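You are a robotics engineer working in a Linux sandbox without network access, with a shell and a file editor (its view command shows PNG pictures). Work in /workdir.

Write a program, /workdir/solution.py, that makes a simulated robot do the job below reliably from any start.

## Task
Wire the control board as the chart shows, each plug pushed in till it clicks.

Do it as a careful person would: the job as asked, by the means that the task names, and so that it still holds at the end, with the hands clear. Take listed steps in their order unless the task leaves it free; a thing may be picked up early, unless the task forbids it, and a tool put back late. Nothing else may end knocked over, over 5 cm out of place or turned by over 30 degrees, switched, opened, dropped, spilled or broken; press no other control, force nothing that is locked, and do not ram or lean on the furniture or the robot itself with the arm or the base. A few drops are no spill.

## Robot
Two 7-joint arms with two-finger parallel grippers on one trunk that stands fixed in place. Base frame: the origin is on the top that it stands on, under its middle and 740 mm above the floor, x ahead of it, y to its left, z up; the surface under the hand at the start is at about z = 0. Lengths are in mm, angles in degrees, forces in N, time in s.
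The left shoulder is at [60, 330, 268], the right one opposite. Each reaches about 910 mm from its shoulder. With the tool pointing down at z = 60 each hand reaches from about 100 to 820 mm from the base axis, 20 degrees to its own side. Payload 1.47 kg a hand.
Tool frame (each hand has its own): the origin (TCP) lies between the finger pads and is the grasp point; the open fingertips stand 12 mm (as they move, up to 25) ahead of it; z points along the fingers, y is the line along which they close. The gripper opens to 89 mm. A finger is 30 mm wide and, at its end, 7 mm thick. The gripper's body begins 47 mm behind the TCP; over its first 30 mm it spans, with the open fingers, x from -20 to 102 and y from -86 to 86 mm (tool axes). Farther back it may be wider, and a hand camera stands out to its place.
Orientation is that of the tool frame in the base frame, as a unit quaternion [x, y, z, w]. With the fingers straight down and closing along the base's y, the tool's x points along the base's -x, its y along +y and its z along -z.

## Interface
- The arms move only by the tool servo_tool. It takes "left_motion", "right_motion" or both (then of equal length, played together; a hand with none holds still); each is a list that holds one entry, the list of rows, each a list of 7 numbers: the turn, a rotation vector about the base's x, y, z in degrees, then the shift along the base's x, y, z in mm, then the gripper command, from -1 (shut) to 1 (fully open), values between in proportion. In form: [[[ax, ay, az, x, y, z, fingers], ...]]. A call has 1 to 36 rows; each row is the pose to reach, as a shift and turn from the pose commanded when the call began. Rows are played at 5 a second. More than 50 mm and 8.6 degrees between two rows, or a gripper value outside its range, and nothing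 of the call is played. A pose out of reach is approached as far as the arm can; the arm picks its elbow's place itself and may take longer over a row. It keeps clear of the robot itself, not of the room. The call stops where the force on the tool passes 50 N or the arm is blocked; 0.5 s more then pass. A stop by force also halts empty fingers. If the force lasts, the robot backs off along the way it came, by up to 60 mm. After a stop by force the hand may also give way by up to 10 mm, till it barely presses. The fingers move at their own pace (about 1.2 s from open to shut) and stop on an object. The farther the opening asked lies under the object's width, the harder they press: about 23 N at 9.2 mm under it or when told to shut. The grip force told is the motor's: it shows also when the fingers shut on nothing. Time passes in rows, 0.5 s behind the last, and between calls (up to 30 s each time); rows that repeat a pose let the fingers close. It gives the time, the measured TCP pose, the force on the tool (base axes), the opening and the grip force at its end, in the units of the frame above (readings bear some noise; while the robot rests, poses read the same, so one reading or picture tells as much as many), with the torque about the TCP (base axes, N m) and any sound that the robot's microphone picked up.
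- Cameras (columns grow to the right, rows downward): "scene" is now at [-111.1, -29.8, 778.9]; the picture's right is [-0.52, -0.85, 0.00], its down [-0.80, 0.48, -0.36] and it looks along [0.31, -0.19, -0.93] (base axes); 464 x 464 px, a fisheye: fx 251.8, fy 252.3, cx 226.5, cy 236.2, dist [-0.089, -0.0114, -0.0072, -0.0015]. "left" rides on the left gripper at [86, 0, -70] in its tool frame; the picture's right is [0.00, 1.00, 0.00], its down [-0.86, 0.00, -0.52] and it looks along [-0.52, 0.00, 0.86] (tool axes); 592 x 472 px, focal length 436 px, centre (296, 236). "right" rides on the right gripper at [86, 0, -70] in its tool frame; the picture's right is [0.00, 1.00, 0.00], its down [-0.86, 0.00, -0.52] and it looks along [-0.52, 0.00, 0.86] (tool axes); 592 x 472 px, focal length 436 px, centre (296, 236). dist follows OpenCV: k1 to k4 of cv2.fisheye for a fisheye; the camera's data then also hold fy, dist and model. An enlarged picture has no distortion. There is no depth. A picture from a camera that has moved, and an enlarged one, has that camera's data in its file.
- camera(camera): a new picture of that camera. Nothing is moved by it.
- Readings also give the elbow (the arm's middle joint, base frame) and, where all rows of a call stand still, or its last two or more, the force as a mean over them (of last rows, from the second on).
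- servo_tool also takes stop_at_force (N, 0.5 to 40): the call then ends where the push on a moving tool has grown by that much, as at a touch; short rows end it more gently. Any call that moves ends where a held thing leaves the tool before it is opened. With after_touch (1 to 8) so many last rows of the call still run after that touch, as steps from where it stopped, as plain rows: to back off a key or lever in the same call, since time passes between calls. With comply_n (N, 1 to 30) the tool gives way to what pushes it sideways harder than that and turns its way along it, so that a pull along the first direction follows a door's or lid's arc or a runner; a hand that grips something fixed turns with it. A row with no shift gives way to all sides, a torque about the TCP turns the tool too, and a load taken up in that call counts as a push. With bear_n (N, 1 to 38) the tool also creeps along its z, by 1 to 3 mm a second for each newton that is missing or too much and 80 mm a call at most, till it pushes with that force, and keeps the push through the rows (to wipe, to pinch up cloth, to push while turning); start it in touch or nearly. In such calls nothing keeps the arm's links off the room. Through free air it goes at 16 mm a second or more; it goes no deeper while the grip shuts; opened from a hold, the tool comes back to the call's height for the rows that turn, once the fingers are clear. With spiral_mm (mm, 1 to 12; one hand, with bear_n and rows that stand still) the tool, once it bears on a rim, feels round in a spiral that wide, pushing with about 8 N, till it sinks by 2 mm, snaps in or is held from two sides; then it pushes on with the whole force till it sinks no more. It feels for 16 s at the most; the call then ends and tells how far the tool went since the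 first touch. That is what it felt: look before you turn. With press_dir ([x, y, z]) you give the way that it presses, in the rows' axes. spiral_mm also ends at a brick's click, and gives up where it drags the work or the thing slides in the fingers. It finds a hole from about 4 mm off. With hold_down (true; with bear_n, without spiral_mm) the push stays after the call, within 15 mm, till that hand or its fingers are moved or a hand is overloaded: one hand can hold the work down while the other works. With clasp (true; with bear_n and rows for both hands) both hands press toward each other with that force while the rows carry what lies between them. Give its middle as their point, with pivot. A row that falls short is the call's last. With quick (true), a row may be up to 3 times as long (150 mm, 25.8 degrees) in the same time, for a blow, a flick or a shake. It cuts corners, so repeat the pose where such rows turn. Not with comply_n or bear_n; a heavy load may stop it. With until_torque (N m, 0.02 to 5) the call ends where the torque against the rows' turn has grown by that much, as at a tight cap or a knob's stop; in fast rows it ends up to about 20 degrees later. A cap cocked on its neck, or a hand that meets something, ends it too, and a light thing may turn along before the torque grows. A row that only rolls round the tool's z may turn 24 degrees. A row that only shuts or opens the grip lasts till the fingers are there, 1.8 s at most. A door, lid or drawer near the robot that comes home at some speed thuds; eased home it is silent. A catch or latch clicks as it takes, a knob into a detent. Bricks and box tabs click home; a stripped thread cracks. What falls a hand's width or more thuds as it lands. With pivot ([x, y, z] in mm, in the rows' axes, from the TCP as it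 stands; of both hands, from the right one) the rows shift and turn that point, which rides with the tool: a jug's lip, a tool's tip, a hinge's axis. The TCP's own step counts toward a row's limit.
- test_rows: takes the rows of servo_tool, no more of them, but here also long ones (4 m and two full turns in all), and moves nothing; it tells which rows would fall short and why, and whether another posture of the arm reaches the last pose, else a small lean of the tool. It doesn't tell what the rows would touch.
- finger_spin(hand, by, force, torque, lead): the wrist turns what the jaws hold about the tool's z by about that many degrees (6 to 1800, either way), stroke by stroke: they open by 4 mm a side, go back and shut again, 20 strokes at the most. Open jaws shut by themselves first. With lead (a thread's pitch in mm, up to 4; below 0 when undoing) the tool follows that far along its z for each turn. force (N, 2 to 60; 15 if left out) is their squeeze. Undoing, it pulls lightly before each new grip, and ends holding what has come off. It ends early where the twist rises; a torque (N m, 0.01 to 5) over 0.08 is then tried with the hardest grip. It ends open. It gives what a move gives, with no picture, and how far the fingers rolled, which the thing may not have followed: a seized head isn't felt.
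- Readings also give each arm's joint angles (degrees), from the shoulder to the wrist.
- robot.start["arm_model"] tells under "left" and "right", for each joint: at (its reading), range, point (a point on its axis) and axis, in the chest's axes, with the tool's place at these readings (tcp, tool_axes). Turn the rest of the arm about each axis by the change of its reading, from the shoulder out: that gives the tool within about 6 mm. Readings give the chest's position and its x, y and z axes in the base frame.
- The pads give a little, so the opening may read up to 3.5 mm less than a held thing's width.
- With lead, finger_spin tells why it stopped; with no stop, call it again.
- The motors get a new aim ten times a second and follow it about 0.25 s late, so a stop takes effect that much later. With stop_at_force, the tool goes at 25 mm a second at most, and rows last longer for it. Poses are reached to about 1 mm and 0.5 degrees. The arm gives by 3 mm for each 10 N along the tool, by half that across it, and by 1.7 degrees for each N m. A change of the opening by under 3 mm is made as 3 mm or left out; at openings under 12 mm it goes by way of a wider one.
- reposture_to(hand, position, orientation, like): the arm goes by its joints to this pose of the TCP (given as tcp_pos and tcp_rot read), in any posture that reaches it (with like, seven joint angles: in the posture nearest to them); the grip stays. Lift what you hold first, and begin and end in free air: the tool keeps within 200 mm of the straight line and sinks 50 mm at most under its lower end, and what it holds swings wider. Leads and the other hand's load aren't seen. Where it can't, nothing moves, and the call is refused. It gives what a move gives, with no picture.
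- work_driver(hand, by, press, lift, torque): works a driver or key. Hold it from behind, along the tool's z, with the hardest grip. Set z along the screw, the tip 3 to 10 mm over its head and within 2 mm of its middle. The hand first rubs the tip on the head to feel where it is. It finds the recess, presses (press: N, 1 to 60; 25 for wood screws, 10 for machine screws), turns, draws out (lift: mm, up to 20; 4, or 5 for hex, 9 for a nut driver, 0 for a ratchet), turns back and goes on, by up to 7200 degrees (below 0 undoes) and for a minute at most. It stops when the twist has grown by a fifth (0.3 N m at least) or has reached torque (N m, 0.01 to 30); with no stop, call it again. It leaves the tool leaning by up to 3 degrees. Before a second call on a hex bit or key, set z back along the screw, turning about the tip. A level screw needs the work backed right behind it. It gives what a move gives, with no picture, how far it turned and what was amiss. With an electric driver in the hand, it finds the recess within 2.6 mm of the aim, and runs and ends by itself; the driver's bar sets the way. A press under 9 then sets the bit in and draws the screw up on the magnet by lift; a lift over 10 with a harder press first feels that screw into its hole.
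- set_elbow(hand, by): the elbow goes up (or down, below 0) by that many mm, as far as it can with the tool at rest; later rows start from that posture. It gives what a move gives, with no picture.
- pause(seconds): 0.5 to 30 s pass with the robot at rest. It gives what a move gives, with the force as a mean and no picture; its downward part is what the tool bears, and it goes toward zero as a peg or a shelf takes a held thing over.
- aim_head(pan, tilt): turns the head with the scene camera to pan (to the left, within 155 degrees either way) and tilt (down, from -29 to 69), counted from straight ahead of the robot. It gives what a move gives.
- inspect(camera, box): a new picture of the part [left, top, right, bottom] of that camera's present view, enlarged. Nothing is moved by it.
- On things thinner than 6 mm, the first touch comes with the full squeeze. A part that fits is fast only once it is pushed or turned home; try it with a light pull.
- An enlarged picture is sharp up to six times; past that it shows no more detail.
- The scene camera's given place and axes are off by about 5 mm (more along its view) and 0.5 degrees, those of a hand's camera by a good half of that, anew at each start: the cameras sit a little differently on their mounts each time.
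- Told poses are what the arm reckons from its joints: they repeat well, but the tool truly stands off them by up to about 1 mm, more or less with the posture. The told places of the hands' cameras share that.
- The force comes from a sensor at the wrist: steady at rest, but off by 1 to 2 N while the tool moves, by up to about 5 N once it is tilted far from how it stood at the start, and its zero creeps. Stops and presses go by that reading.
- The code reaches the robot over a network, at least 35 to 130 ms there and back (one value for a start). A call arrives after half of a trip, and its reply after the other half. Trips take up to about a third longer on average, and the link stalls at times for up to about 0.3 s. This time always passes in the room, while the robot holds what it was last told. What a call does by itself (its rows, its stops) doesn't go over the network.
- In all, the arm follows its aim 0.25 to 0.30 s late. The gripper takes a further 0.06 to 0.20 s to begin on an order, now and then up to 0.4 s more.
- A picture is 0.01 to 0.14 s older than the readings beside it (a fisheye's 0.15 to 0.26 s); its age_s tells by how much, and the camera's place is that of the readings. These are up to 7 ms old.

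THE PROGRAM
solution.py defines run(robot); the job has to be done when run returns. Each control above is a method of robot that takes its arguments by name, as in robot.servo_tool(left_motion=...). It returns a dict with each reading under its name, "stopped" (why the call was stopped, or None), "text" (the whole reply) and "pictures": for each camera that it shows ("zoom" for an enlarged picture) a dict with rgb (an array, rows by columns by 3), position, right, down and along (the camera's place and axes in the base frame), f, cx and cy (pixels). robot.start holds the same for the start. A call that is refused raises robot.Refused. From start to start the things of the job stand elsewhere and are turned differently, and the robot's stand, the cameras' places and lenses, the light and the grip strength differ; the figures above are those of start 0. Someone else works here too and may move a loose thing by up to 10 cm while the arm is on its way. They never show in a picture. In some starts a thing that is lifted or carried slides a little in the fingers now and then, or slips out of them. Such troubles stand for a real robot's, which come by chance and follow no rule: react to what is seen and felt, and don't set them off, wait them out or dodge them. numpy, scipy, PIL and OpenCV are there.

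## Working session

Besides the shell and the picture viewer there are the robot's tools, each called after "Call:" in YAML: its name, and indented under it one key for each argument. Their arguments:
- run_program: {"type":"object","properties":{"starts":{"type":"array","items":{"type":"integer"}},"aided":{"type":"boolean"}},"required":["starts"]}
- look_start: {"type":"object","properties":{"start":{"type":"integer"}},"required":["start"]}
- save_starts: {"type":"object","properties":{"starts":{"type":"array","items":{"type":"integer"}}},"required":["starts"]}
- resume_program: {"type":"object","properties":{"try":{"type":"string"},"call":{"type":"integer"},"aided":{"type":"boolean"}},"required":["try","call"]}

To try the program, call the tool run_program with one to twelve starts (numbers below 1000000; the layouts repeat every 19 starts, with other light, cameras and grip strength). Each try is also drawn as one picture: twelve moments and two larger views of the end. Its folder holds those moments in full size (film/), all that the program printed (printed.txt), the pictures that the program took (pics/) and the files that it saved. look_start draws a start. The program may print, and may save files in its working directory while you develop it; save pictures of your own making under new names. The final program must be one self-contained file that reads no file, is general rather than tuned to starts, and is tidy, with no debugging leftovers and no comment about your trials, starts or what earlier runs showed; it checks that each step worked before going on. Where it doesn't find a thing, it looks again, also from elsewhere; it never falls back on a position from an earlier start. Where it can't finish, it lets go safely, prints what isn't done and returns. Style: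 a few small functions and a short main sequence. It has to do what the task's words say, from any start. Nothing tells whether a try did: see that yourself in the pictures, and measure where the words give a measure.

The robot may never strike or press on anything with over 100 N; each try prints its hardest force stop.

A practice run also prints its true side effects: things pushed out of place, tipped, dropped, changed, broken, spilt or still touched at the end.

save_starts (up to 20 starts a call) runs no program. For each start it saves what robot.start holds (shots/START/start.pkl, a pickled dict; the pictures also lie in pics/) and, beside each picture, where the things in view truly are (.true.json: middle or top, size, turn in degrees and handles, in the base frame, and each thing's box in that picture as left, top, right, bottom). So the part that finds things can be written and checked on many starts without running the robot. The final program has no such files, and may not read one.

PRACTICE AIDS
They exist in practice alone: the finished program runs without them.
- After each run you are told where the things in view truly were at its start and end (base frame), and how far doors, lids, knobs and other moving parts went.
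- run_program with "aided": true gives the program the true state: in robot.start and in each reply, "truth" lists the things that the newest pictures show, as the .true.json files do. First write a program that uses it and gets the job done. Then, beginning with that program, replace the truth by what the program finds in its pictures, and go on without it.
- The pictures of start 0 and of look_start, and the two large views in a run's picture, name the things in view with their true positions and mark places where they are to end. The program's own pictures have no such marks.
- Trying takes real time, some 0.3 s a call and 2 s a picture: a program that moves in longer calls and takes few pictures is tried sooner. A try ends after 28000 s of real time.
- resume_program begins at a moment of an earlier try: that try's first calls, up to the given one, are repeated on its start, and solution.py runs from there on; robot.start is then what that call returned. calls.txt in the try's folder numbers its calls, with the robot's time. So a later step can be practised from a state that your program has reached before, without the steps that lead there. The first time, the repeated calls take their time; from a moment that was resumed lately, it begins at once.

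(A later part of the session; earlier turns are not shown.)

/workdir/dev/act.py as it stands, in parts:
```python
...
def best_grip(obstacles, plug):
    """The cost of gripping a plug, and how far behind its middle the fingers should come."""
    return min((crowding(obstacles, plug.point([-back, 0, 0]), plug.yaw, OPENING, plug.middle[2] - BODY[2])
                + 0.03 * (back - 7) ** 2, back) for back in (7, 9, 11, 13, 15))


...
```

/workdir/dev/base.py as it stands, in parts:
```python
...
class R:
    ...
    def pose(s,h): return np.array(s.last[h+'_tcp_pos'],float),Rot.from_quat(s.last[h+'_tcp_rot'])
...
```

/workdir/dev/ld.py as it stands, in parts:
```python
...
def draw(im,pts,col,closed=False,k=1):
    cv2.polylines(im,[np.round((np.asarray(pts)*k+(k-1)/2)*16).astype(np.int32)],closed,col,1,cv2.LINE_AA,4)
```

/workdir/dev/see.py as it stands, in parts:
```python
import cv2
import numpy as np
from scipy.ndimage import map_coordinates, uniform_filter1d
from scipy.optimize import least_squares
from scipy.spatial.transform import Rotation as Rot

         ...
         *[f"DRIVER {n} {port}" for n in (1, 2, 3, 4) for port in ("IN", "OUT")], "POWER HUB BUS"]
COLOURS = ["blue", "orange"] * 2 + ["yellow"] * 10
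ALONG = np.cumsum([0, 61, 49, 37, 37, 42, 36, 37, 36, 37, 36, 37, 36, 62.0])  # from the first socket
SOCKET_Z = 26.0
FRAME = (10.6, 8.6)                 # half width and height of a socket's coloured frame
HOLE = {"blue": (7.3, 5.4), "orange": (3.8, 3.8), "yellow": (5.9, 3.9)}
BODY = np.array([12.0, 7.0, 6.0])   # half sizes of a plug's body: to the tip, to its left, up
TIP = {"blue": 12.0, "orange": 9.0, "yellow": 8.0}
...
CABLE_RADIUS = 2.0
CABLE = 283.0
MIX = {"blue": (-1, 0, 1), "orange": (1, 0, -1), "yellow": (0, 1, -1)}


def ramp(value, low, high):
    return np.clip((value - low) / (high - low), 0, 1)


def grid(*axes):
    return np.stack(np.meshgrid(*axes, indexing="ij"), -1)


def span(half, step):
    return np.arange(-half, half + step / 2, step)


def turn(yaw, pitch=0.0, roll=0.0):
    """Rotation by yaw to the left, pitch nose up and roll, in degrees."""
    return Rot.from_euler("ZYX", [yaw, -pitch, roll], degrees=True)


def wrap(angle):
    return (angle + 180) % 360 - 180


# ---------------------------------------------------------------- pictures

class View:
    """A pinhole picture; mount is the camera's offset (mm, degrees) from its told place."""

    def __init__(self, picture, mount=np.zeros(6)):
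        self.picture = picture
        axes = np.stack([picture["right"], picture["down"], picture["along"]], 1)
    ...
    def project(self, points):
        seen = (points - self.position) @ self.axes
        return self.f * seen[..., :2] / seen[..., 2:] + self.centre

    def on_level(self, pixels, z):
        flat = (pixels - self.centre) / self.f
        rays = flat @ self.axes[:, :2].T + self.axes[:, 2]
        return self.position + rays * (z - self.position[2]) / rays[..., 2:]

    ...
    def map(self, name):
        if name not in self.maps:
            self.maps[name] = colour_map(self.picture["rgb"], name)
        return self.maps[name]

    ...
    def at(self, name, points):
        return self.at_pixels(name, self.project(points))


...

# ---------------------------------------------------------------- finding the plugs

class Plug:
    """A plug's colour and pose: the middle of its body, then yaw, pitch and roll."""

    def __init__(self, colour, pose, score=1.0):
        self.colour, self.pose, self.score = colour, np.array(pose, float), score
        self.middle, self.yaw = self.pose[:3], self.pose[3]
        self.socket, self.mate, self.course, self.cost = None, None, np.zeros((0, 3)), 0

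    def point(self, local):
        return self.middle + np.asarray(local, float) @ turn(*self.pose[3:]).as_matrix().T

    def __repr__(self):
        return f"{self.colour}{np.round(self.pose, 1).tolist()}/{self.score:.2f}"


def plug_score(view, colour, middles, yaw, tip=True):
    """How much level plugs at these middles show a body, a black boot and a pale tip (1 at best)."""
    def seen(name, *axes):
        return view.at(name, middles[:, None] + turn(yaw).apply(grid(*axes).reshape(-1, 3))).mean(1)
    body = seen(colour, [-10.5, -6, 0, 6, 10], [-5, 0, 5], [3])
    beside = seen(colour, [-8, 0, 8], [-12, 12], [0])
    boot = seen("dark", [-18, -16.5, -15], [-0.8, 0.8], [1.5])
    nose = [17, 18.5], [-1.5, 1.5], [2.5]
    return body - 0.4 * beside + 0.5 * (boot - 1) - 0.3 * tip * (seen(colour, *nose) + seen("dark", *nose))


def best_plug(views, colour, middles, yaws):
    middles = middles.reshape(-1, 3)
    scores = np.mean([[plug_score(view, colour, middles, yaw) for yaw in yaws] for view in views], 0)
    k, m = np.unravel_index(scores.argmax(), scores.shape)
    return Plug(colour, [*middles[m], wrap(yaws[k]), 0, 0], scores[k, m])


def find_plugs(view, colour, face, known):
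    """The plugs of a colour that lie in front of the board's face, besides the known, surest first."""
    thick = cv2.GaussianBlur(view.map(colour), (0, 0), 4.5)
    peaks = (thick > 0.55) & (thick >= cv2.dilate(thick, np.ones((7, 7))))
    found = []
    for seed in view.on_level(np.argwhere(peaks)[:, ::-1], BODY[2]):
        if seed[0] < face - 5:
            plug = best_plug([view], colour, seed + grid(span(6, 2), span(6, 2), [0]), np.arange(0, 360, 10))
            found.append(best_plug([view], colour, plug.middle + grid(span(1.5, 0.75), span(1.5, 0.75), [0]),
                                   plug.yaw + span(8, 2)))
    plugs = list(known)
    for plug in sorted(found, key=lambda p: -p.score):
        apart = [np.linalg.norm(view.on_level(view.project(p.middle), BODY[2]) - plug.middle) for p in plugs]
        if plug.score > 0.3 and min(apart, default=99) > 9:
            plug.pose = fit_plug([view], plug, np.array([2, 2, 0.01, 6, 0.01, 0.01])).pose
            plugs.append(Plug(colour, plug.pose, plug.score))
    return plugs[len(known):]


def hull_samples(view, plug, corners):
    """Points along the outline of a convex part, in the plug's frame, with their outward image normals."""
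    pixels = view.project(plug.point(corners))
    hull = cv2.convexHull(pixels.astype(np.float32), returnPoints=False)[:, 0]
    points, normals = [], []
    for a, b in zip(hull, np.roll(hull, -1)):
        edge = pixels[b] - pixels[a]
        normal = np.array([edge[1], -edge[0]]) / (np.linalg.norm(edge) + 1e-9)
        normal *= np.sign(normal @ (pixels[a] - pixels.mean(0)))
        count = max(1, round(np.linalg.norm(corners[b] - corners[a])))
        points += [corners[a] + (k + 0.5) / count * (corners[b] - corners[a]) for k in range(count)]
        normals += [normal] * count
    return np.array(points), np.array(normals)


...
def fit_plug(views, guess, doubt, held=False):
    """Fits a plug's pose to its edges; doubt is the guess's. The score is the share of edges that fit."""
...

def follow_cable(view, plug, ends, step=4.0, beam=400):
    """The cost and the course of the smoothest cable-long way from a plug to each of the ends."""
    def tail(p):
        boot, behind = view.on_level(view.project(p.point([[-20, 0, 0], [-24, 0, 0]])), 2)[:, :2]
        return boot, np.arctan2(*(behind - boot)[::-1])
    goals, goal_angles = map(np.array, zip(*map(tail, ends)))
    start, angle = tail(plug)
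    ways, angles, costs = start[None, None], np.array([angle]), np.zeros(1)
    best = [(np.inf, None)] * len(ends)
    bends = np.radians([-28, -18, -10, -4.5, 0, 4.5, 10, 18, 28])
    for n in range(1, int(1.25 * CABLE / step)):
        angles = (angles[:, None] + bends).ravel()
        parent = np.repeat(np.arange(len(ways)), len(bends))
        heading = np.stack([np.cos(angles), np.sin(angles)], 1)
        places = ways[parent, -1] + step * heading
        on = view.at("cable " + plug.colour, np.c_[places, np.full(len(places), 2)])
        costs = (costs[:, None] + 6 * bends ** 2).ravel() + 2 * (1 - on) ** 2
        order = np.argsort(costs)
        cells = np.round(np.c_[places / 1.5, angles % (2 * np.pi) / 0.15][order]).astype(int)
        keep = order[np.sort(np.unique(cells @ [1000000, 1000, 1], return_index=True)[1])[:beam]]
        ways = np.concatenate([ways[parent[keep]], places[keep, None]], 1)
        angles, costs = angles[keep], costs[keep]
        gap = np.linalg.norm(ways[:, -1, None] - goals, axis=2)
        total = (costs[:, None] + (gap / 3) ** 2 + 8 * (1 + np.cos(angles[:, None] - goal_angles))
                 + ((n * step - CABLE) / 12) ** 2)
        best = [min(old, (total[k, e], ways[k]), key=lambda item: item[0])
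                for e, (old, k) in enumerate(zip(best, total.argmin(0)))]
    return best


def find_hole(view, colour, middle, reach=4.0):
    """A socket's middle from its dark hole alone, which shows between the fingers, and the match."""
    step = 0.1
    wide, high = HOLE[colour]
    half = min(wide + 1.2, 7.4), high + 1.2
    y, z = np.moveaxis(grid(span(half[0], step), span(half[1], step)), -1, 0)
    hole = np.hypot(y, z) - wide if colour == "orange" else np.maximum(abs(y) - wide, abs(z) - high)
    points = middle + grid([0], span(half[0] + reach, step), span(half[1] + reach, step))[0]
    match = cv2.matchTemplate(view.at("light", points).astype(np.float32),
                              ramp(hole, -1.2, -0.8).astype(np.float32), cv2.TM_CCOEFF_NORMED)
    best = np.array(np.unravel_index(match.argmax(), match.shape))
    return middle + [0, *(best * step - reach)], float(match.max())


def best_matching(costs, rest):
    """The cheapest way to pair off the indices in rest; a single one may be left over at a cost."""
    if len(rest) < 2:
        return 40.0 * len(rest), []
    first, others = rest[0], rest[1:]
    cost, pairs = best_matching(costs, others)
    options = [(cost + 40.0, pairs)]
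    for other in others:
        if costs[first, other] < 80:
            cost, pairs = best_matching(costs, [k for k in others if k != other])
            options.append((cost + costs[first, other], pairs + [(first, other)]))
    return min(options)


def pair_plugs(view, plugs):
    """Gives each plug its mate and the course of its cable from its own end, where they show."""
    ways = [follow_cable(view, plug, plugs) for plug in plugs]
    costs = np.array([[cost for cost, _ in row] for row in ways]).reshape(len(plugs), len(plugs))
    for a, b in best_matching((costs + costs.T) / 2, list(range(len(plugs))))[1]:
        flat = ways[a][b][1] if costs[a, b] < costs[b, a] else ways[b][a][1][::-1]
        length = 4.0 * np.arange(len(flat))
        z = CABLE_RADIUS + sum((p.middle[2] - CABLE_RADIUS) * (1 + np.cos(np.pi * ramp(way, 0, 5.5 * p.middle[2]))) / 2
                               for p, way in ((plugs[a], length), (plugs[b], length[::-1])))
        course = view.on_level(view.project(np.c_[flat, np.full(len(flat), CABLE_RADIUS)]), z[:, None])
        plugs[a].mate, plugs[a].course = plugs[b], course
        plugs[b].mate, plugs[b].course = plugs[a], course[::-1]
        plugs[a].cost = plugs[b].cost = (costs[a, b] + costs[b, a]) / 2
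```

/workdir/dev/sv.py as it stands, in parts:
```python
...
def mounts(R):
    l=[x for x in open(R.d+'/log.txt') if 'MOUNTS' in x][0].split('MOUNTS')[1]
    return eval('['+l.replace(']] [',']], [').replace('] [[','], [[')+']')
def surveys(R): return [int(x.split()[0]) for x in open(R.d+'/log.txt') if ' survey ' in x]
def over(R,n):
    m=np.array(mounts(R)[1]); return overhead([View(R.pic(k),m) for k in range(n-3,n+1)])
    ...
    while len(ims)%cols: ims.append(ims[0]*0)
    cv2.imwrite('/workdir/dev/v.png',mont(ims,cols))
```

```bash
cd /workdir; cut -c1-520 runs/015_start19/log.txt
```

```text
      !! 2 servo_tool [] stopped in row 3 (left hand): it sank and bears again, or is held from two sides; the commanded pose is now the measured one None
   2 (0, 1.6) [370.8  16.4  47.8] [381.8  15.9  51. ] [-1.6  1.1  0.1] None 10.2 ['clock: 220.8', 'the left tool went since the first touch: [5.9, -0.1, 3.4]', 'stopped in row 3 (left hand): it sank and bears again, or is held from two sides; the commanded pose is now the measured one']
   3 [([384.0, 16.0, 30.0], 1.0, 80)]
   4   out [365.4  15.4  50.9] None
      !! 7 servo_tool [] stopped in row 3 (left hand): it sank and bears again, or is held from two sides; the commanded pose is now the measured one None
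   7 (0, 0) [370.8  16.   46.1] [381.9  15.9  49.2] [-1.1  0.7 -0.1] None 6.0 ['clock: 231.9', 'the left tool went since the first touch: [6.6, 0.2, 2.1]', 'stopped in row 3 (left hand): it sank and bears again, or is held from two sides; the commanded pose is now the measured one']
   8 [([386.0, 16.0, 29.0], 0.0, 84)]
   9   out [366.   15.8  49.3] None
      !! 12 servo_tool [] stopped in row 3 (left hand): it sank and bears again, or is held from two sides; the commanded pose is now the measured one snap
  12 (2.5, 1.6) [370.5  18.6  47.7] [383.2  16.1  48.4] [-1.1  1.   0.4] snap 4.8 ['clock: 241.6', 'the left tool went since the first touch: [9.0, -2.2, 0.9]', 'heard: snap', 'stopped in row 3 (left hand): it sank and bears again, or is held from two sides; the commanded pose is now the measured one']
  13 [([388.0, 16.0, 28.0], 0.0, 86)]
      !! 14 servo_tool []  pop
  14   out [366.8  15.7  48.2] pop
      !! 21 servo_tool [] stopped in row 3 (left hand): it sank and bears again, or is held from two sides; the commanded pose is now the measured one snap
  21 (0, 4.3) [371.   15.5  49.5] [383.2  16.4  48.7] [-1.7  0.2 -0.6] snap 5.3 ['clock: 255.9', 'the left tool went since the first touch: [9.1, 1.1, -1.0]', 'heard: snap', 'stopped in row 3 (left hand): it sank and bears again, or is held from two sides; the commanded pose is now the measured one']
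  22 [([388.0, 16.0, 28.0], 0.0, 85)]
      !! 23 servo_tool []  pop
  23   out [367.3  16.3  48.7] pop
      !! 30 servo_tool [] stopped in row 3 (left hand): it sank and bears again, or is held from two sides; the commanded pose is now the measured one snap
  30 (-2, -0.8) [370.6  14.4  46.1] [383.3  15.7  48.7] [-1.8  0.9  0.4] snap 6.0 ['clock: 271.1', 'the left tool went since the first touch: [9.1, 2.0, 3.3]', 'heard: snap', 'stopped in row 3 (left hand): it sank and bears again, or is held from two sides; the commanded pose is now the measured one']
  31 [([388.0, 16.0, 28.0], 0.0, 85)]
      !! 32 servo_tool []  pop
  32   out [367.7  15.1  48.5] pop
      !! 35 servo_tool [] stopped in row 3 (left hand): it sank and bears again, or is held from two sides; the commanded pose is now the measured one snap
  35 (-2.5, 3.5) [371.2  13.5  49.7] [383.3  16.1  48.6] [-1.3  0.6  0.5] snap 8.5 ['clock: 284.3', 'the left tool went since the first touch: [9.0, 2.5, -1.1]', 'heard: snap', 'stopped in row 3 (left hand): it sank and bears again, or is held from two sides; the commanded pose is now the measured one']
  36 [([388.0, 16.0, 28.0], 0.0, 86)]
      !! 37 servo_tool []  pop
  37   out [367.5  16.1  48.3] pop
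real 74
```

```bash
cd /workdir; cat > dev/ex.py <<'E'
# extract lead-motion examples from runs
import sys,re,pickle,os; sys.path.insert(0,'/workdir/dev')
from sv import *
DOWN=Rot.from_quat([0,1,0,0])
def state(R,n):
    v=over(R,n); S=np.array(mounts(R)[2]); out=[]
    socks=S[0]+np.outer(ALONG/ALONG[-1],S[1]-S[0])
    for c in TIP:
        P=[]
        for k in range(14):
            if COLOURS[k]==c:
                m=socks[k]-[12,0,0]; s=plug_score(v,c,m[None],0,tip=False)[0]
                if s>0.7: P.append(Plug(c,[*m,0,0,0],s)); P[-1].socket=k
        P+=find_plugs(v,c,socks[0,0],P)[:COLOURS.count(c)-len(P)]
        pair_plugs(v,P); out+=P
    return out
ex=[]
for name in sys.argv[1:]:
    R=Run(name); ns=surveys(R); st={n:state(R,n) for n in ns}
    for a,b in zip(ns,ns[1:]):
        path=[]
        for n in range(a,b):
            c=R.call[n]
            for h in('left','right'):
                if h+'_motion' in c[2] and c[2][h+'_motion'][0][-1][-1]==-1:
                    r=c[3]; path.append([*r[h+'_tcp_pos'],(Rot.from_quat(r[h+'_tcp_rot'])*DOWN.inv()).as_euler('ZYX',degrees=True)[0],r[h+'_finger_gap']])
        if len(path)>3: ex.append((name,a,b,st[a],st[b],np.array(path)))
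pickle.dump(ex,open('dev/ex.pkl','wb')); print(len(ex))
E
time python3 dev/ex.py 014_start19 014_start21
```

```text
35
real	1m36.782s
user	1m35.922s
sys	0m1.190s
```

```bash
cd /workdir; cat > dev/rod.py <<'E'
import sys,pickle; sys.path.insert(0,'/workdir/dev')
from see import *
def drag(chain, stops, weights, stiff, spring=0.0):
    """chain: nodes from the held end; stops: (x, y, turn) of the first node"""
    links=np.diff(chain,axis=0); h=np.linalg.norm(links,axis=1); rest=np.unwrap(np.arctan2(links[:,1],links[:,0]))
    n=len(h); D=np.eye(n)-np.eye(n,k=-1); K=D.T@(stiff[:,None]*D); later=np.maximum(*np.indices((n,n)))
    a,old,out=rest.copy(),chain[1:],[chain]; base=rest.copy(); t0=0
    for x,y,t in stops:
        for it in range(6):
            u=h[:,None]*np.c_[np.cos(a),np.sin(a)]; d=[x,y]+np.cumsum(u,0)-old
            c=weights/(np.linalg.norm(d,axis=1)+0.3); v=u@[[0,1],[-1,0]]
            H=K+(v@v.T)*np.cumsum(c[::-1])[::-1][later]
            g=K@(a-base-(t-t0))+(v*np.cumsum((c[:,None]*d)[::-1],0)[::-1]).sum(1)
            a=a-np.clip(np.linalg.solve(H,g),-.3,.3)
        old=[x,y]+np.cumsum(h[:,None]*np.c_[np.cos(a),np.sin(a)],0); out.append(np.r_[[[x,y]],old])
        base=base+spring*(a-base-(t-t0))+(t-t0); t0=t
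    return np.array(out)
def cases():
    out=[]
    for name,a,b,A,B,path in pickle.load(open('dev/ex.pkl','rb')):
        p=min(A,key=lambda p:np.linalg.norm(p.middle[:2]-path[0,:2]))
        if not(13<path[1,4]<15) or p.mate is None or p.mate.socket is not None or p.socket is not None: continue
        q=[x for x in B if x.colour==p.colour and x.socket is not None and x.socket not in[y.socket for y in A]]
        if len(q)!=1: continue
        q=q[0]; olds=[x for x in A if x is not p.mate and x is not p]
        m=[x for x in B if x.colour==p.colour and x.socket is None and min(np.linalg.norm(x.middle-y.middle) for y in olds)>4]
        if not m: continue
        m=q.mate if q.mate in m else min(m,key=lambda x:np.linalg.norm(x.middle-p.mate.middle))
        out.append((name,a,p,q,m,path))
    return out
def sim(p,q,path,EI,wp,lift,spring):
    c=p.course[:,:2]; idx=np.linspace(0,len(c)-1,19).round().astype(int)
    chain=np.r_[c[idx],p.mate.point([[-10,0,0],[12,0,0]])[:,:2]]
    s=np.arange(1,21)*15.7; w=15.7*ramp(s,lift-30,lift+30); w[-2:]=wp/2
    st=np.full(20,EI**3/15.7); st[0]*=2; st[-2:]*=30
    off=turn(-path[0,3]).apply([*(c[0]-path[0,:2]),0])
    pts=np.array([[*(r[:2]+turn(r[3]).apply(off)[:2]),np.radians(r[3]-path[0,3])] for r in path])
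    L=np.r_[0,np.cumsum(np.linalg.norm(np.diff(pts*[1,1,40],axis=0),axis=1))]+1e-6*np.arange(len(pts))
    keep=np.r_[True,np.diff(L)>0]; i=np.argmax(path[:,0]>path[:,0].max()-12)
    ls=np.linspace(0,L[i],16)[1:]
    stops=np.stack([np.interp(ls,L,pts[:,k]) for k in range(3)],1); stops=np.r_[stops,[[*q.point([-20,0,0])[:2],-np.radians(path[0,3])]]]
    o=drag(chain,stops,w,st,spring)
    e=o[-1,-1]-o[-1,-2]; return o[-1,-2]+e/22*10,np.degrees(np.arctan2(e[1],e[0])),o
if __name__=='__main__':
    C=cases(); print(len(C))
    def res(x):
        r=[]
        for name,a,p,q,m,path in C:
            pos,yaw,_=sim(p,q,path,*x); r.append([*(pos-m.middle[:2]),wrap(yaw-m.yaw)*.5])
        return np.array(r)
    best=[]
    for x0 in([60,60,80,.0],[90,150,100,.1]):
        f=least_squares(lambda x:res(x).ravel(),x0,bounds=([10,5,0,0],[400,2000,200,1]),x_scale=[30,50,30,.2],loss='soft_l1',f_scale=8,diff_step=.03,max_nfev=25)
        print(f.x.round(2),f.cost); best.append((f.cost,f.x))
    x=min(best,key=lambda b:b[0])[1]
    for (name,a,p,q,m,path),r in zip(C,res(x)): print(name,a,'held',(q.middle-p.middle)[:2].round(),'free',(m.middle-p.mate.middle)[:2].round(),round(wrap(m.yaw-p.mate.yaw)),'err',(r*[1,1,2]).round())
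E
time python3 dev/rod.py
```

```text
13
[1.7864e+02 2.3878e+02 1.1652e+02 1.2000e-01] 1949.1601483096297
[1.7510e+02 2.2217e+02 1.1811e+02 1.1000e-01] 1948.7651563908764
014_start19 47 held [ 89. -62.] free [47. 19.] 22 err [-19.  -4.  12.]
014_start19 142 held [83. -1.] free [55. 22.] 21 err [-8. -1.  3.]
014_start19 274 held [42. -2.] free [95. 10.] 3 err [-86.  -3.  15.]
014_start19 401 held [ 107. -105.] free [36. -6.] 59 err [-1. -2. -2.]
014_start19 549 held [60. 96.] free [ 7. 12.] -42 err [ 1. -3. -1.]
014_start19 640 held [34. 53.] free [3. 1.] -16 err [ 2. -2. -2.]
014_start21 47 held [ 61. -65.] free [10. -3.] 38 err [ 3.  5. -1.]
014_start21 141 held [102. -22.] free [36. 25.] 46 err [ 5. -2. -4.]
014_start21 394 held [61.  2.] free [-0. -0.] 0 err [ 11. -16. -19.]
014_start21 514 held [ 35. -94.] free [ -4. -23.] 27 err [-3.  8.  6.]
014_start21 632 held [ 75. 138.] free [13. 33.] -53 err [-3.  2. -3.]
014_start21 820 held [35. 13.] free [ 3. 19.] 18 err [  5. -25. -34.]
014_start21 1234 held [140. -13.] free [ 82. -13.] -110 err [ 19. -14. 136.]
real	0m10.070s
user	0m10.151s
sys	0m0.075s
```

```bash
cd /workdir; cat > dev/q1.py <<'E'
import sys; sys.path.insert(0,'/workdir/dev')
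from sv import *
R=Run('014_start19'); v=over(R,47); P=find_plugs(v,'yellow',401,[])
im=np.clip(v.picture['rgb'][...,::-1]*1.45,0,255).astype(np.uint8).copy(); im=cv2.resize(im,None,fx=3,fy=3)
a=[p for p in P if p.middle[0]>340 and -70<p.middle[1]<0]; print(a)
for beam in(400,2000):
  for p,q,col in((a[0],a[1],(255,0,0)),(a[1],a[0],(0,0,255))):
    c,w=follow_cable(v,p,[q],beam=beam)[0]; print(beam,c,len(w)*4)
    if beam==2000: draw(im,v.project(np.c_[w,np.full(len(w),2)]),col,k=3)
p0=(v.project(np.array([380,20,0.]))*3).astype(int); m=cv2.resize(v.map('cable yellow'),None,fx=3,fy=3)
cv2.imwrite('dev/v.png',np.hstack([im[p0[1]:p0[1]+600,p0[0]:p0[0]+700],np.repeat(m[p0[1]:p0[1]+600,p0[0]:p0[0]+700,None]*255,3,2).astype(np.uint8)]))
for name in('014_start19','014_start21'):
  R=Run(name); S=np.array(mounts(R)[2]); socks=S[0]+np.outer(ALONG/ALONG[-1],S[1]-S[0])
  for n in surveys(R)[-12::4]+surveys(R)[-1:]:
    v=over(R,n); o=[]
    for k in range(14):
        middles=socks[k]-np.outer(12+np.arange(-3,14,.5),[1,0,0]); s=plug_score(v,COLOURS[k],middles,0,tip=False); b=middles[s>s.max()-.03].mean(0)
        if s.max()>.5:
            f=fit_plug([v],Plug(COLOURS[k],[*b,0,0,0]),np.array([3,1,.01,1,.01,.01]))
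            o.append('%d:%.1f/%.1f'%(k,socks[k,0]-12-b[0],socks[k,0]-12-f.middle[0]))
    print(n,*o)
E
python3 dev/q1.py
```

```text
[yellow[351.3, -60.1, 6.0, 4.3, 0.0, -0.0]/0.99, yellow[347.3, -18.3, 6.0, 5.3, 0.0, -0.0]/0.99]
400 157.72110344194593 272
400 11.138551046743457 288
2000 10.823935284043246 288
2000 11.138551046743457 288
83 2:-1.0/-0.3
274 0:-1.0/0.2 2:-1.0/0.3 4:-1.2/-0.0 5:-1.5/-0.2
549 0:-1.0/0.2 2:-1.0/0.3 4:-1.0/0.1 5:-1.5/-0.3 6:-1.0/0.3 7:-1.5/0.0 9:-1.2/0.2 10:-1.0/-0.1
776 0:-1.0/0.1 2:-1.0/0.3 4:-1.0/0.1 5:-1.2/-0.3 6:-1.0/0.4 7:-1.2/-0.1 8:-1.3/-0.3 9:-1.2/0.0 10:-1.0/0.1 12:-1.0/0.2 13:-1.0/0.2
820 0:-2.8/0.0 1:-2.5/0.2 2:-1.4/0.2 3:-1.0/0.1 4:-1.7/0.0 5:-1.7/0.0 6:-1.2/0.1 7:-1.7/0.1 9:-1.3/0.1
969 0:-2.5/-0.0 1:-1.0/0.1 2:-0.7/0.2 3:-1.5/0.1 4:-1.7/0.0 5:-1.2/0.0 6:-1.4/0.2 8:-1.2/-0.1 9:3.5/4.5
1124 0:-2.8/-0.0 1:-2.8/0.1 2:-2.0/0.2 3:-1.5/0.1 4:-1.2/0.1 5:-1.2/0.0 6:-1.0/0.7 8:-1.2/0.0 11:-1.2/0.1
1321 0:-0.5/-0.2 1:-1.0/0.1 2:-1.1/0.1 3:-1.8/0.1 4:-2.0/0.1 5:-1.2/0.1 6:-1.0/0.7 7:-1.5/-0.6 8:-1.0/0.1 9:-1.0/0.3 11:-1.2/0.2
```

View /workdir/dev/v.png

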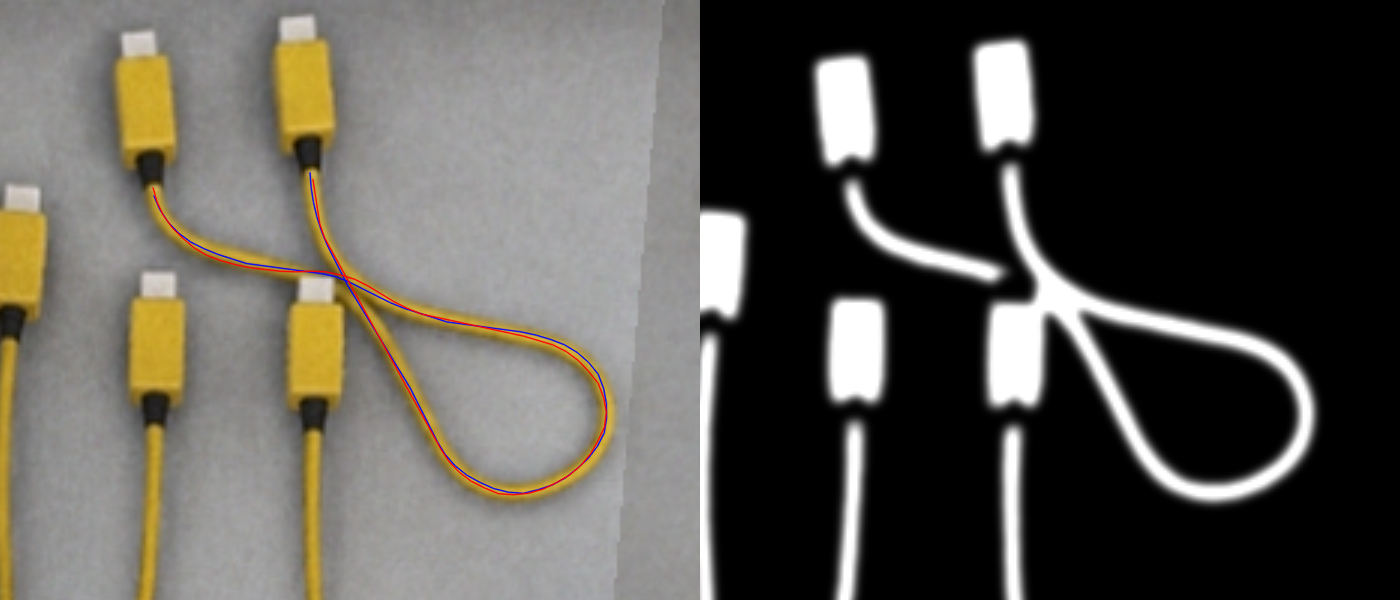

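```bash
cd /workdir; cp dev/see.py dev/see_old.py; cp dev/act.py dev/act_old.py; python3 - <<'E'
s=open('dev/see.py').read()
s=s.replace('SOCKET_Z = 26.0','SOCKET_Z = 27.0')
s=s.replace('import cv2\n','from collections import namedtuple\nfrom functools import lru_cache\n\nimport cv2\n',1)
s=s.replace('''COLOURS = ["blue", "orange"] * 2 + ["yellow"] * 10
''','''COLOURS = ["blue", "orange"] * 2 + ["yellow"] * 10
WIRES = [(0, 2), (1, 3), (4, 5), (6, 9), (7, 10), (8, 11), (12, 13)]  # the chart: sockets that a lead joins
PARTNER = {a: b for wire in WIRES for a, b in (wire, wire[::-1])}
''')
s=s.replace('CABLE = 283.0\n','CABLE = 283.0\nUNTRACED = 30.0                     # the cost of a pair of plugs with no cable seen between them\n')
# Plug
a=s.index('class Plug:'); b=s.index('def plug_score')
s=s[:a]+'''class Plug:
    """A plug's colour and pose: the middle of its body, then yaw, pitch and roll."""

    def __init__(self, colour, pose, score=1.0, socket=None):
        self.colour, self.pose, self.score, self.socket = colour, np.array(pose, float), score, socket
        self.middle, self.yaw = self.pose[:3], self.pose[3]
        self.axes = turn(*self.pose[3:]).as_matrix()
        self.mate, self.course, self.doubt = None, np.zeros((0, 3)), UNTRACED

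    def point(self, local):
        return self.middle + np.asarray(local, float) @ self.axes.T

    def body(self):
        """Points (x, y, top, 1 for rigid) all over the plug."""
        return np.insert(self.point(np.r_[grid(span(12, 4), [-7, 0, 7], [6]).reshape(-1, 3),
                                          grid([-20, -16, 16, 20], [-3, 3], [4]).reshape(-1, 3)]), 3, 1, axis=1)

    def points(self):
        """The same, with points (x, y, top, 0) along its half of the cable."""
        return np.r_[self.body(), np.insert(self.course[:len(self.course) // 2 + 1] + [0, 0, CABLE_RADIUS], 3, 0, axis=1)]

    def __repr__(self):  # dev
        return f"{self.colour}{np.round(self.pose, 1).tolist()}/{self.score:.2f}"  # dev


'''+s[b:]
a=s.index('def find_plugs'); b=s.index('def hull_samples')
s=s[:a]+'''def find_plugs(view, colour, face, known):
    """The plugs of a colour that lie in front of the board's face, besides the known, surest first."""
    places = grid(np.arange(40, face - 8, 2.0), span(540, 2.0), [BODY[2]]).reshape(-1, 3)
    thick = np.mean([view.at(colour, places + [x, y, 0]) for x in (-3, 0, 3) for y in (-3, 0, 3)], 0)
    places, yaws = places[thick > 0.7], np.arange(0, 360, 10)
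    scores = np.array([plug_score(view, colour, places, yaw) for yaw in yaws])
    plugs, left = list(known), scores.max(0)
    for k in range(COLOURS.count(colour)):
        if k == len(plugs):
            if left.max(initial=0) < 0.35:
                break
            best = left.argmax()
            plug = best_plug([view], colour, places[best] + grid(span(1.5, 0.75), span(1.5, 0.75), [0]),
                             yaws[scores[:, best].argmax()] + span(8, 2))
            plugs.append(Plug(colour, fit_plug([view], plug, [2, 2, 0.01, 6, 0.01, 0.01]).pose, plug.score))
        beside = (places - view.on_level(view.project(plugs[k].middle), BODY[2])) @ plugs[k].axes
        left[(abs(beside[:, 0]) < 20) & (abs(beside[:, 1]) < 10.5)] = 0
    return plugs[len(known):]


def plug_at(view, sockets, k):
    """The plug that sticks in a socket, home or not, or None."""
    middles = sockets[k] - np.outer(BODY[0] + np.arange(-1, 14, 0.5), [1, 0, 0])
    scores = plug_score(view, COLOURS[k], middles, 0, tip=False)
    if scores.max() < 0.6:
        return None
    guess = Plug(COLOURS[k], [*middles[scores > scores.max() - 0.03].mean(0), 0, 0, 0])
    return Plug(COLOURS[k], fit_plug([view], guess, [3, 1, 0.01, 1, 0.01, 0.01]).pose, scores.max(), k)


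'''+s[b:]
s=s.replace("step=4.0, beam=400","step=4.0, beam=600").replace("places / 1.5, angles % (2 * np.pi) / 0.15","places / 1.8, angles % (2 * np.pi) / 0.18")
# move find_hole to sockets section
a=s.index('def find_hole'); b=s.index('def best_matching'); hole=s[a:b]; s=s[:a]+s[b:]
a=s.index('# ---------------------------------------------------------------- finding the plugs'); s=s[:a]+hole+s[a:]
a=s.index('def best_matching')
s=s[:a]+'''def best_matching(costs, rest):
    """The cheapest way to pair off the indices in rest; of an odd number, one is left over."""
    if len(rest) < 2:
        return 0.0, []
    options = [best_matching(costs, rest[1:])] if len(rest) % 2 else []
    for other in rest[1:]:
        cost, pairs = best_matching(costs, [k for k in rest[1:] if k != other])
        options.append((cost + costs[rest[0], other], pairs + [(rest[0], other)]))
    return min(options)


def draped(flat, plug, mate):
    """A cable's course with its height: it sinks from each plug to the table."""
    way = np.linspace(0, CABLE, len(flat))
    z = sum((p.middle[2] - CABLE_RADIUS) * (1 + np.cos(np.pi * ramp(length, 0, 5.5 * p.middle[2]))) / 2
            for p, length in ((plug, way), (mate, way[::-1])))
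    return np.c_[flat, CABLE_RADIUS + z]


def join(plug, mate, course):
    plug.mate, plug.course, mate.mate, mate.course = mate, course, plug, course[::-1]


def paired_before(plug, mate, earlier):
    """Whether two plugs were put in as one lead, or were seen as one and have not moved since."""
    if plug.socket is not None and mate.socket is not None:
        return PARTNER[plug.socket] == mate.socket
    return any(p.mate and np.linalg.norm([p.middle - plug.middle, p.mate.middle - mate.middle]) < 5 for p in earlier)


def pair_plugs(view, plugs, earlier):
    """Gives each plug its mate and the course of their cable from its own end."""
    ways = [follow_cable(view, plug, plugs) for plug in plugs]
    seen = np.array([[cost for cost, _ in row] for row in ways])
    costs = np.minimum(np.minimum(seen, seen.T), UNTRACED)
    known = np.array([[paired_before(plug, mate, earlier) for mate in plugs] for plug in plugs])
    for a, b in best_matching(costs - 14 * known, list(range(len(plugs))))[1]:
        flat = ways[a][b][1] if seen[a, b] < seen[b, a] else ways[b][a][1][::-1]
        sight = view.project(np.insert(flat, 2, CABLE_RADIUS, axis=1))
        join(plugs[a], plugs[b], view.on_level(sight, draped(flat, plugs[a], plugs[b])[:, 2:]))
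        plugs[a].doubt = plugs[b].doubt = costs[a, b]
'''
open('dev/see.py','w').write(s)
E
cat > dev/plan.py <<'E'
from see import *


def note(*a):  # dev
    print(*a)  # dev


# ---------------------------------------------------------------- how a lead slides

NODES = 23                          # of a lead's chain: two in each plug, the rest along the cable
STIFFNESS = 175.0 ** 3              # a cable's bending stiffness over its friction on the table (mm^3)
PLUG_FRICTION = 220.0               # in mm of cable


def chain_of(plug):
    """A lead as a chain of points, from this plug's nose to its mate's."""
    ends = [[12, 0, 0], [-10, 0, 0]]
    cable = plug.course[np.linspace(0, len(plug.course) - 1, NODES - 4).round().astype(int)]
    return np.r_[plug.point(ends), cable, plug.mate.point(ends[::-1])][:, :2]


def lead_of(chain, colour, heights):
    """The plug at the start of a chain, with its cable and its mate."""
    plug, mate = (Plug(colour, [*(10 * nose + 12 * rear) / 22, z, heading(nose - rear), 0, 0])
                  for nose, rear, z in ((*chain[:2], heights[0]), (*chain[:-3:-1], heights[1])))
    join(plug, mate, draped(resampled(chain[2:-2], 72), plug, mate))
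    return plug


def trail(chain, stops, friction, stiffness):
    """The shapes of a springy chain on a rough table while its start goes through stops (x, y, turn)."""
    links = np.diff(chain, axis=0)
    lengths, angles = np.linalg.norm(links, axis=1)[:, None], np.unwrap(np.arctan2(links[:, 1], links[:, 0]))
    bend = np.eye(len(links)) - np.eye(len(links), k=-1)
    spring, later = bend.T @ (stiffness[:, None] * bend), np.maximum(*np.indices(bend.shape))
    shapes, rest = [chain], angles
    for *start, turned in stops:
        for _ in range(6):
            links = lengths * np.stack([np.cos(angles), np.sin(angles)], 1)
            slide = start + np.cumsum(links, 0) - shapes[-1][1:]
            drag = friction / (np.linalg.norm(slide, axis=1) + 0.3)
            swing = links @ [[0, 1], [-1, 0]]
            slope = (spring @ (angles - rest - np.radians(turned))
                     + (swing * np.cumsum((drag[:, None] * slide)[::-1], 0)[::-1]).sum(1))
            curve = spring + swing @ swing.T * np.cumsum(drag[::-1])[::-1][later]
            angles = angles - np.clip(np.linalg.solve(curve, slope), -0.3, 0.3)
        shapes.append(np.cumsum(np.r_[[start], lengths * np.stack([np.cos(angles), np.sin(angles)], 1)], 0))
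    return np.array(shapes)


def dragged(chain, node, goal, twist, lifted, pinned):
    """A lead's shapes while a node is carried to a goal; lifted mm of cable do not touch the table."""
    link = CABLE / (NODES - 5)
    stops = np.linspace([*chain[node], 0], [*goal[:2], twist], 9)[1:]
    friction = link * ramp(link * abs(np.arange(NODES) - max(node, 2)), lifted - 30, lifted + 30)
    friction[:2], friction[-2:] = PLUG_FRICTION / 2, PLUG_FRICTION * (50 if pinned else 0.5)
    stiffness = np.full(NODES, STIFFNESS / link)
    stiffness[:3] = stiffness[-3:] = 30 * STIFFNESS / link
    shapes = trail(chain[node:], stops, friction[node + 1:], stiffness[node:-1])
    if node:
        ahead = trail(chain[node::-1], stops, friction[node - 1::-1], stiffness[node:0:-1])
        shapes = np.concatenate([ahead[:, :0:-1], shapes], 1)
    return shapes


# ---------------------------------------------------------------- choosing what to do next

OPENING = 20.0
CABLE_OPENING = 13.0
BLOCKED = 10.0                      # the cost from which on a grip is not tried
REACH = 560.0

Move = namedtuple("Move", "plug socket wire first second")


def stretch(side, *places):
    return max(np.hypot(place[0] - 60, place[1] - 330 * side) for place in places)


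def out_of_reach(*places):
    return 2 * BLOCKED * ramp(min(stretch(side, *places) for side in (1, -1)), REACH - 30, REACH + 10)


def crowding(points, centre, yaw, opening, floor=0.0, doubt=0.0):
    """What it costs to put the fingers down round a centre, among points (x, y, top, rigid)."""
    points = points[points[:, 2] > floor]
    along, across = abs((points[:, :3] - centre) @ turn(yaw).as_matrix())[:, :2].T
    top, rigid = points[:, 2] - floor, points[:, 3] > 0
    room = np.maximum(along - 15, across - opening / 2 - np.where(top > 14, 12, 7))
    between = np.maximum(along - 15, across - opening / 2)
    cable = (5 * ramp(room, 5 + doubt, -doubt) + BLOCKED * (top > 7) * ramp(between, 5 + doubt, 1 - doubt))
    return np.where(rigid, 2 * BLOCKED * ramp(room, 3 + doubt, -doubt), cable).max(initial=0)


def best_grip(points, plug, doubt=0.0):
    """The cost of gripping a plug, and how far behind its middle the fingers should come."""
    points = points[np.linalg.norm(points[:, :2] - plug.middle[:2], axis=1) < 60]
    if not len(points):
        return 0.0, 7
    return min((crowding(points, plug.point([-back, 0, 0]), plug.yaw, OPENING, plug.middle[2] - BODY[2], doubt)
                + 0.03 * (back - 7) ** 2, back) for back in (7, 10, 13, 15))


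def shove(shapes, points):
    """What it costs that sliding nodes meet points: the more, the farther they go on from there."""
    meets = cdist(shapes.reshape(-1, 2), points[:, :2]).min(1, initial=99) < 7
    ways = np.linalg.norm(shapes - shapes[-1], axis=2).ravel()[meets]
    return np.minimum(1 + 0.1 * ways, 9).max(initial=0)


def lead_points(plug):
    return np.r_[plug.points(), plug.mate.points()]


def possible_moves(job, leads, wires):
    """Each way to begin a lead, with its shapes while the first and then the second plug is put in."""
    for lead in leads:
        for plug, wire in product((lead, lead.mate), wires):
            if plug.colour == COLOURS[wire[0]] and abs(job.sockets[list(wire), 1].mean() - plug.middle[1]) < 300:
                for k in wire:
                    first = dragged(chain_of(plug), 0, job.sockets[k], -plug.yaw, 118, False)
                    yaw = heading(first[-1, -1] - first[-1, -2])
                    yield Move(plug, k, wire, first, dragged(first[-1, ::-1], 0, job.sockets[PARTNER[k]], -yaw, 118, True))


def move_costs(job, move, fixed, leads, loops):
    """A move's own cost, and what is added for each lead that still lies loose or wire that is done."""
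    plug, mate = move.plug, lead_of(move.first[-1, ::-1], move.plug.colour, (BODY[2], SOCKET_Z))
    home, other = job.sockets[move.socket], job.sockets[PARTNER[move.socket]]

    def clash(points, sliding):
        return best_grip(points, plug)[0] + 0.7 * best_grip(points, mate, 8)[0] + shove(sliding, points)
    costs = {lead: clash(points, move.first[:, 6:]) + shove(move.second[:, 6:-6], points)
             for lead, points in leads.items() if plug not in (lead, lead.mate)}
    costs.update({wire: clash(points, move.first[:, -2:]) for wire, points in loops.items() if wire != move.wire})
    crossed = (plug.middle[1] - plug.mate.middle[1]) * (home[1] - other[1]) < 0
    own = (clash(fixed, move.first[:, -2:]) + best_grip(plug.mate.points(), plug)[0]
           + 0.7 * best_grip(mate.mate.points(), mate, 8)[0] + 8 * crossed
           + 8 * ramp(abs(mate.yaw), 60, 120) + 8 * ramp(abs(plug.yaw), 90, 130)
           + out_of_reach(plug.middle, home) + out_of_reach(mate.middle, other)
           + (abs(plug.middle[1] - home[1]) / 100) ** 2 + (abs(mate.middle[1] - other[1]) / 100) ** 2)
    return own, costs


def begin_lead(job, leads, wires):
    """The first plug and socket of the order that least crowds the plugs and shoves the other leads."""
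    moves = list(possible_moves(job, leads, wires))
    fixed = job.points(but=leads + [lead.mate for lead in leads])
    nearest_last = sorted(moves, key=lambda move: -np.linalg.norm(move.second[-1] - move.first[0, ::-1]))
    loops = {move.wire: move.second[-1] for move in nearest_last}
    loops = {wire: lead_points(lead_of(chain, None, (SOCKET_Z, SOCKET_Z))) for wire, chain in loops.items()}
    lying = {lead: lead_points(lead) for lead in leads}
    rated = [(move, *move_costs(job, move, fixed, lying, loops)) for move in moves]

    def choices(loose, done):
        for move, own, costs in rated:
            lead = move.plug if move.plug in leads else move.plug.mate
            if lead in loose and move.wire not in done:
                yield (own + sum(costs.get(thing, 0) for thing in loose | done)
                       + 0.9 * rest_cost(loose - {lead}, done | {move.wire})), move

    @lru_cache(maxsize=None)
    def rest_cost(loose, done):
        return min((cost for cost, _ in choices(loose, done)), default=50 * len(loose))
    options = [(cost + 0.3 * move.plug.doubt + job.trouble_at(move.plug.middle), move)
               for cost, move in choices(frozenset(leads), frozenset())]
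    note("  options", [(round(c, 1), round(m.plug.middle[1]), m.socket) for c, m in sorted(options, key=lambda o: o[0])[:4]])
    if options:
        move = min(options, key=lambda option: option[0])[1]
        note("  expect", lead_of(move.first[-1, ::-1], "", (6, 6)))
        return move.plug, move.socket
    return None


def next_move(job):
    """The plug to take next and its socket (None to take it out), or None if nothing is left to do."""
    seated = {plug.socket: plug for plug in job.plugs if plug.socket is not None}
    for k in reversed(job.filled):
        plug = seated[k]
        if not job.is_home(plug):
            return plug, k
        if plug.mate and plug.doubt < UNTRACED and seated.get(PARTNER[k]) is not (None if plug.mate.socket is None else plug.mate):
            return plug, None
    for k, plug in seated.items():
        if plug.mate and plug.mate.socket is None and PARTNER[k] not in seated:
            return plug.mate, PARTNER[k]
    leads = [plug for n, plug in enumerate(job.plugs)
             if plug.mate in job.plugs[n:] and plug.socket is None and plug.mate.socket is None]
    return begin_lead(job, leads, [wire for wire in WIRES if seated.keys().isdisjoint(wire)])


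def cable_grips(job, plug):
    """The best places to pinch a plug's cable, near the plug and farther on: cost, index and yaw."""
    points, course = np.r_[job.points(but=[plug]), plug.body()], plug.course
    grips = []
    for k in range(4, min(36, len(course) - 20)):
        yaw = heading(course[k - 3] - course[k + 3])
        bend = np.linalg.norm(course[k] - (course[k - 4] + course[k + 4]) / 2)
        grips.append((1.5 * crowding(points, course[k], yaw, CABLE_OPENING) + 0.08 * k + 0.7 * bend
                      + job.trouble_at(course[k]), k, yaw))
    return [min(part) for part in (grips[:7], grips[7:16], grips[16:]) if part]


def best_tug(job, plug, socket):
    """Where to pinch a plug's cable, and the shift and twist that bring the plug into the open."""
    chain, mate = chain_of(plug), plug.mate
    others = job.points(but=[plug, mate])
    rigid = np.r_[others[others[:, 3] > 0], mate.body()]
    options = []
    for cost, k, yaw in cable_grips(job, plug):
        grip = plug.course[k]
        node = max(3, np.linalg.norm(chain[:12] - grip[:2], axis=1).argmin())
        for length, aside, twist in product((30, 55, 80, 110), span(120, 30), {0, round(np.clip(-plug.yaw, -70, 70), -1)}):
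            shift = turn(yaw + aside).apply([-length, 0, 0])
            if mate.socket is not None and np.linalg.norm(grip + shift - plug.course[-1]) > CABLE - 4 * k - 40:
                continue
            shapes = dragged(chain, node, chain[node] + shift[:2], twist, 30, mate.socket is not None)
            moved = lead_of(shapes[-1], plug.colour, (BODY[2], mate.middle[2]))
            hooks = max(crowding(others, grip + share * shift, yaw + share * twist, 4, 9) for share in (0.25, 0.5, 0.75, 1))
            bumps = cdist(shapes[1:, :3].reshape(-1, 2), rigid[:, :2]).min()
            options.append((cost + hooks + best_grip(np.r_[others, moved.mate.points()], moved, 8)[0]
                            + 10 * ramp(bumps, 6, 2) + 0.4 * shove(shapes, others) + 8 * ramp(abs(moved.yaw), 50, 130)
                            + out_of_reach(moved.middle, socket) + out_of_reach(grip, grip + shift) + 0.02 * length
                            + 10 * ramp(moved.middle[0], 240, 190), grip, yaw, shift, twist))
            options[-1] += (moved,)  # dev
    best = min(options, key=lambda option: option[0], default=[None])
    note("  tug", *best)
    best = best[:5]  # dev
    return best[1:]
E
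python3 - <<'E'
s=open('/workdir/dev/see.py').read()
s=s.replace('from functools import lru_cache\n','from functools import lru_cache\nfrom itertools import product\n').replace('from scipy.spatial.transform','from scipy.spatial.distance import cdist\nfrom scipy.spatial.transform')
s=s.replace('''    return (angle + 180) % 360 - 180
''','''    return (angle + 180) % 360 - 180


def heading(way):
    return np.degrees(np.arctan2(way[1], way[0]))


def resampled(points, count):
    return np.stack([np.interp(np.linspace(0, 1, count), np.linspace(0, 1, len(points)), c) for c in points.T], 1)
''')
open('/workdir/dev/see.py','w').write(s)
E
```

```text
(no output)
```

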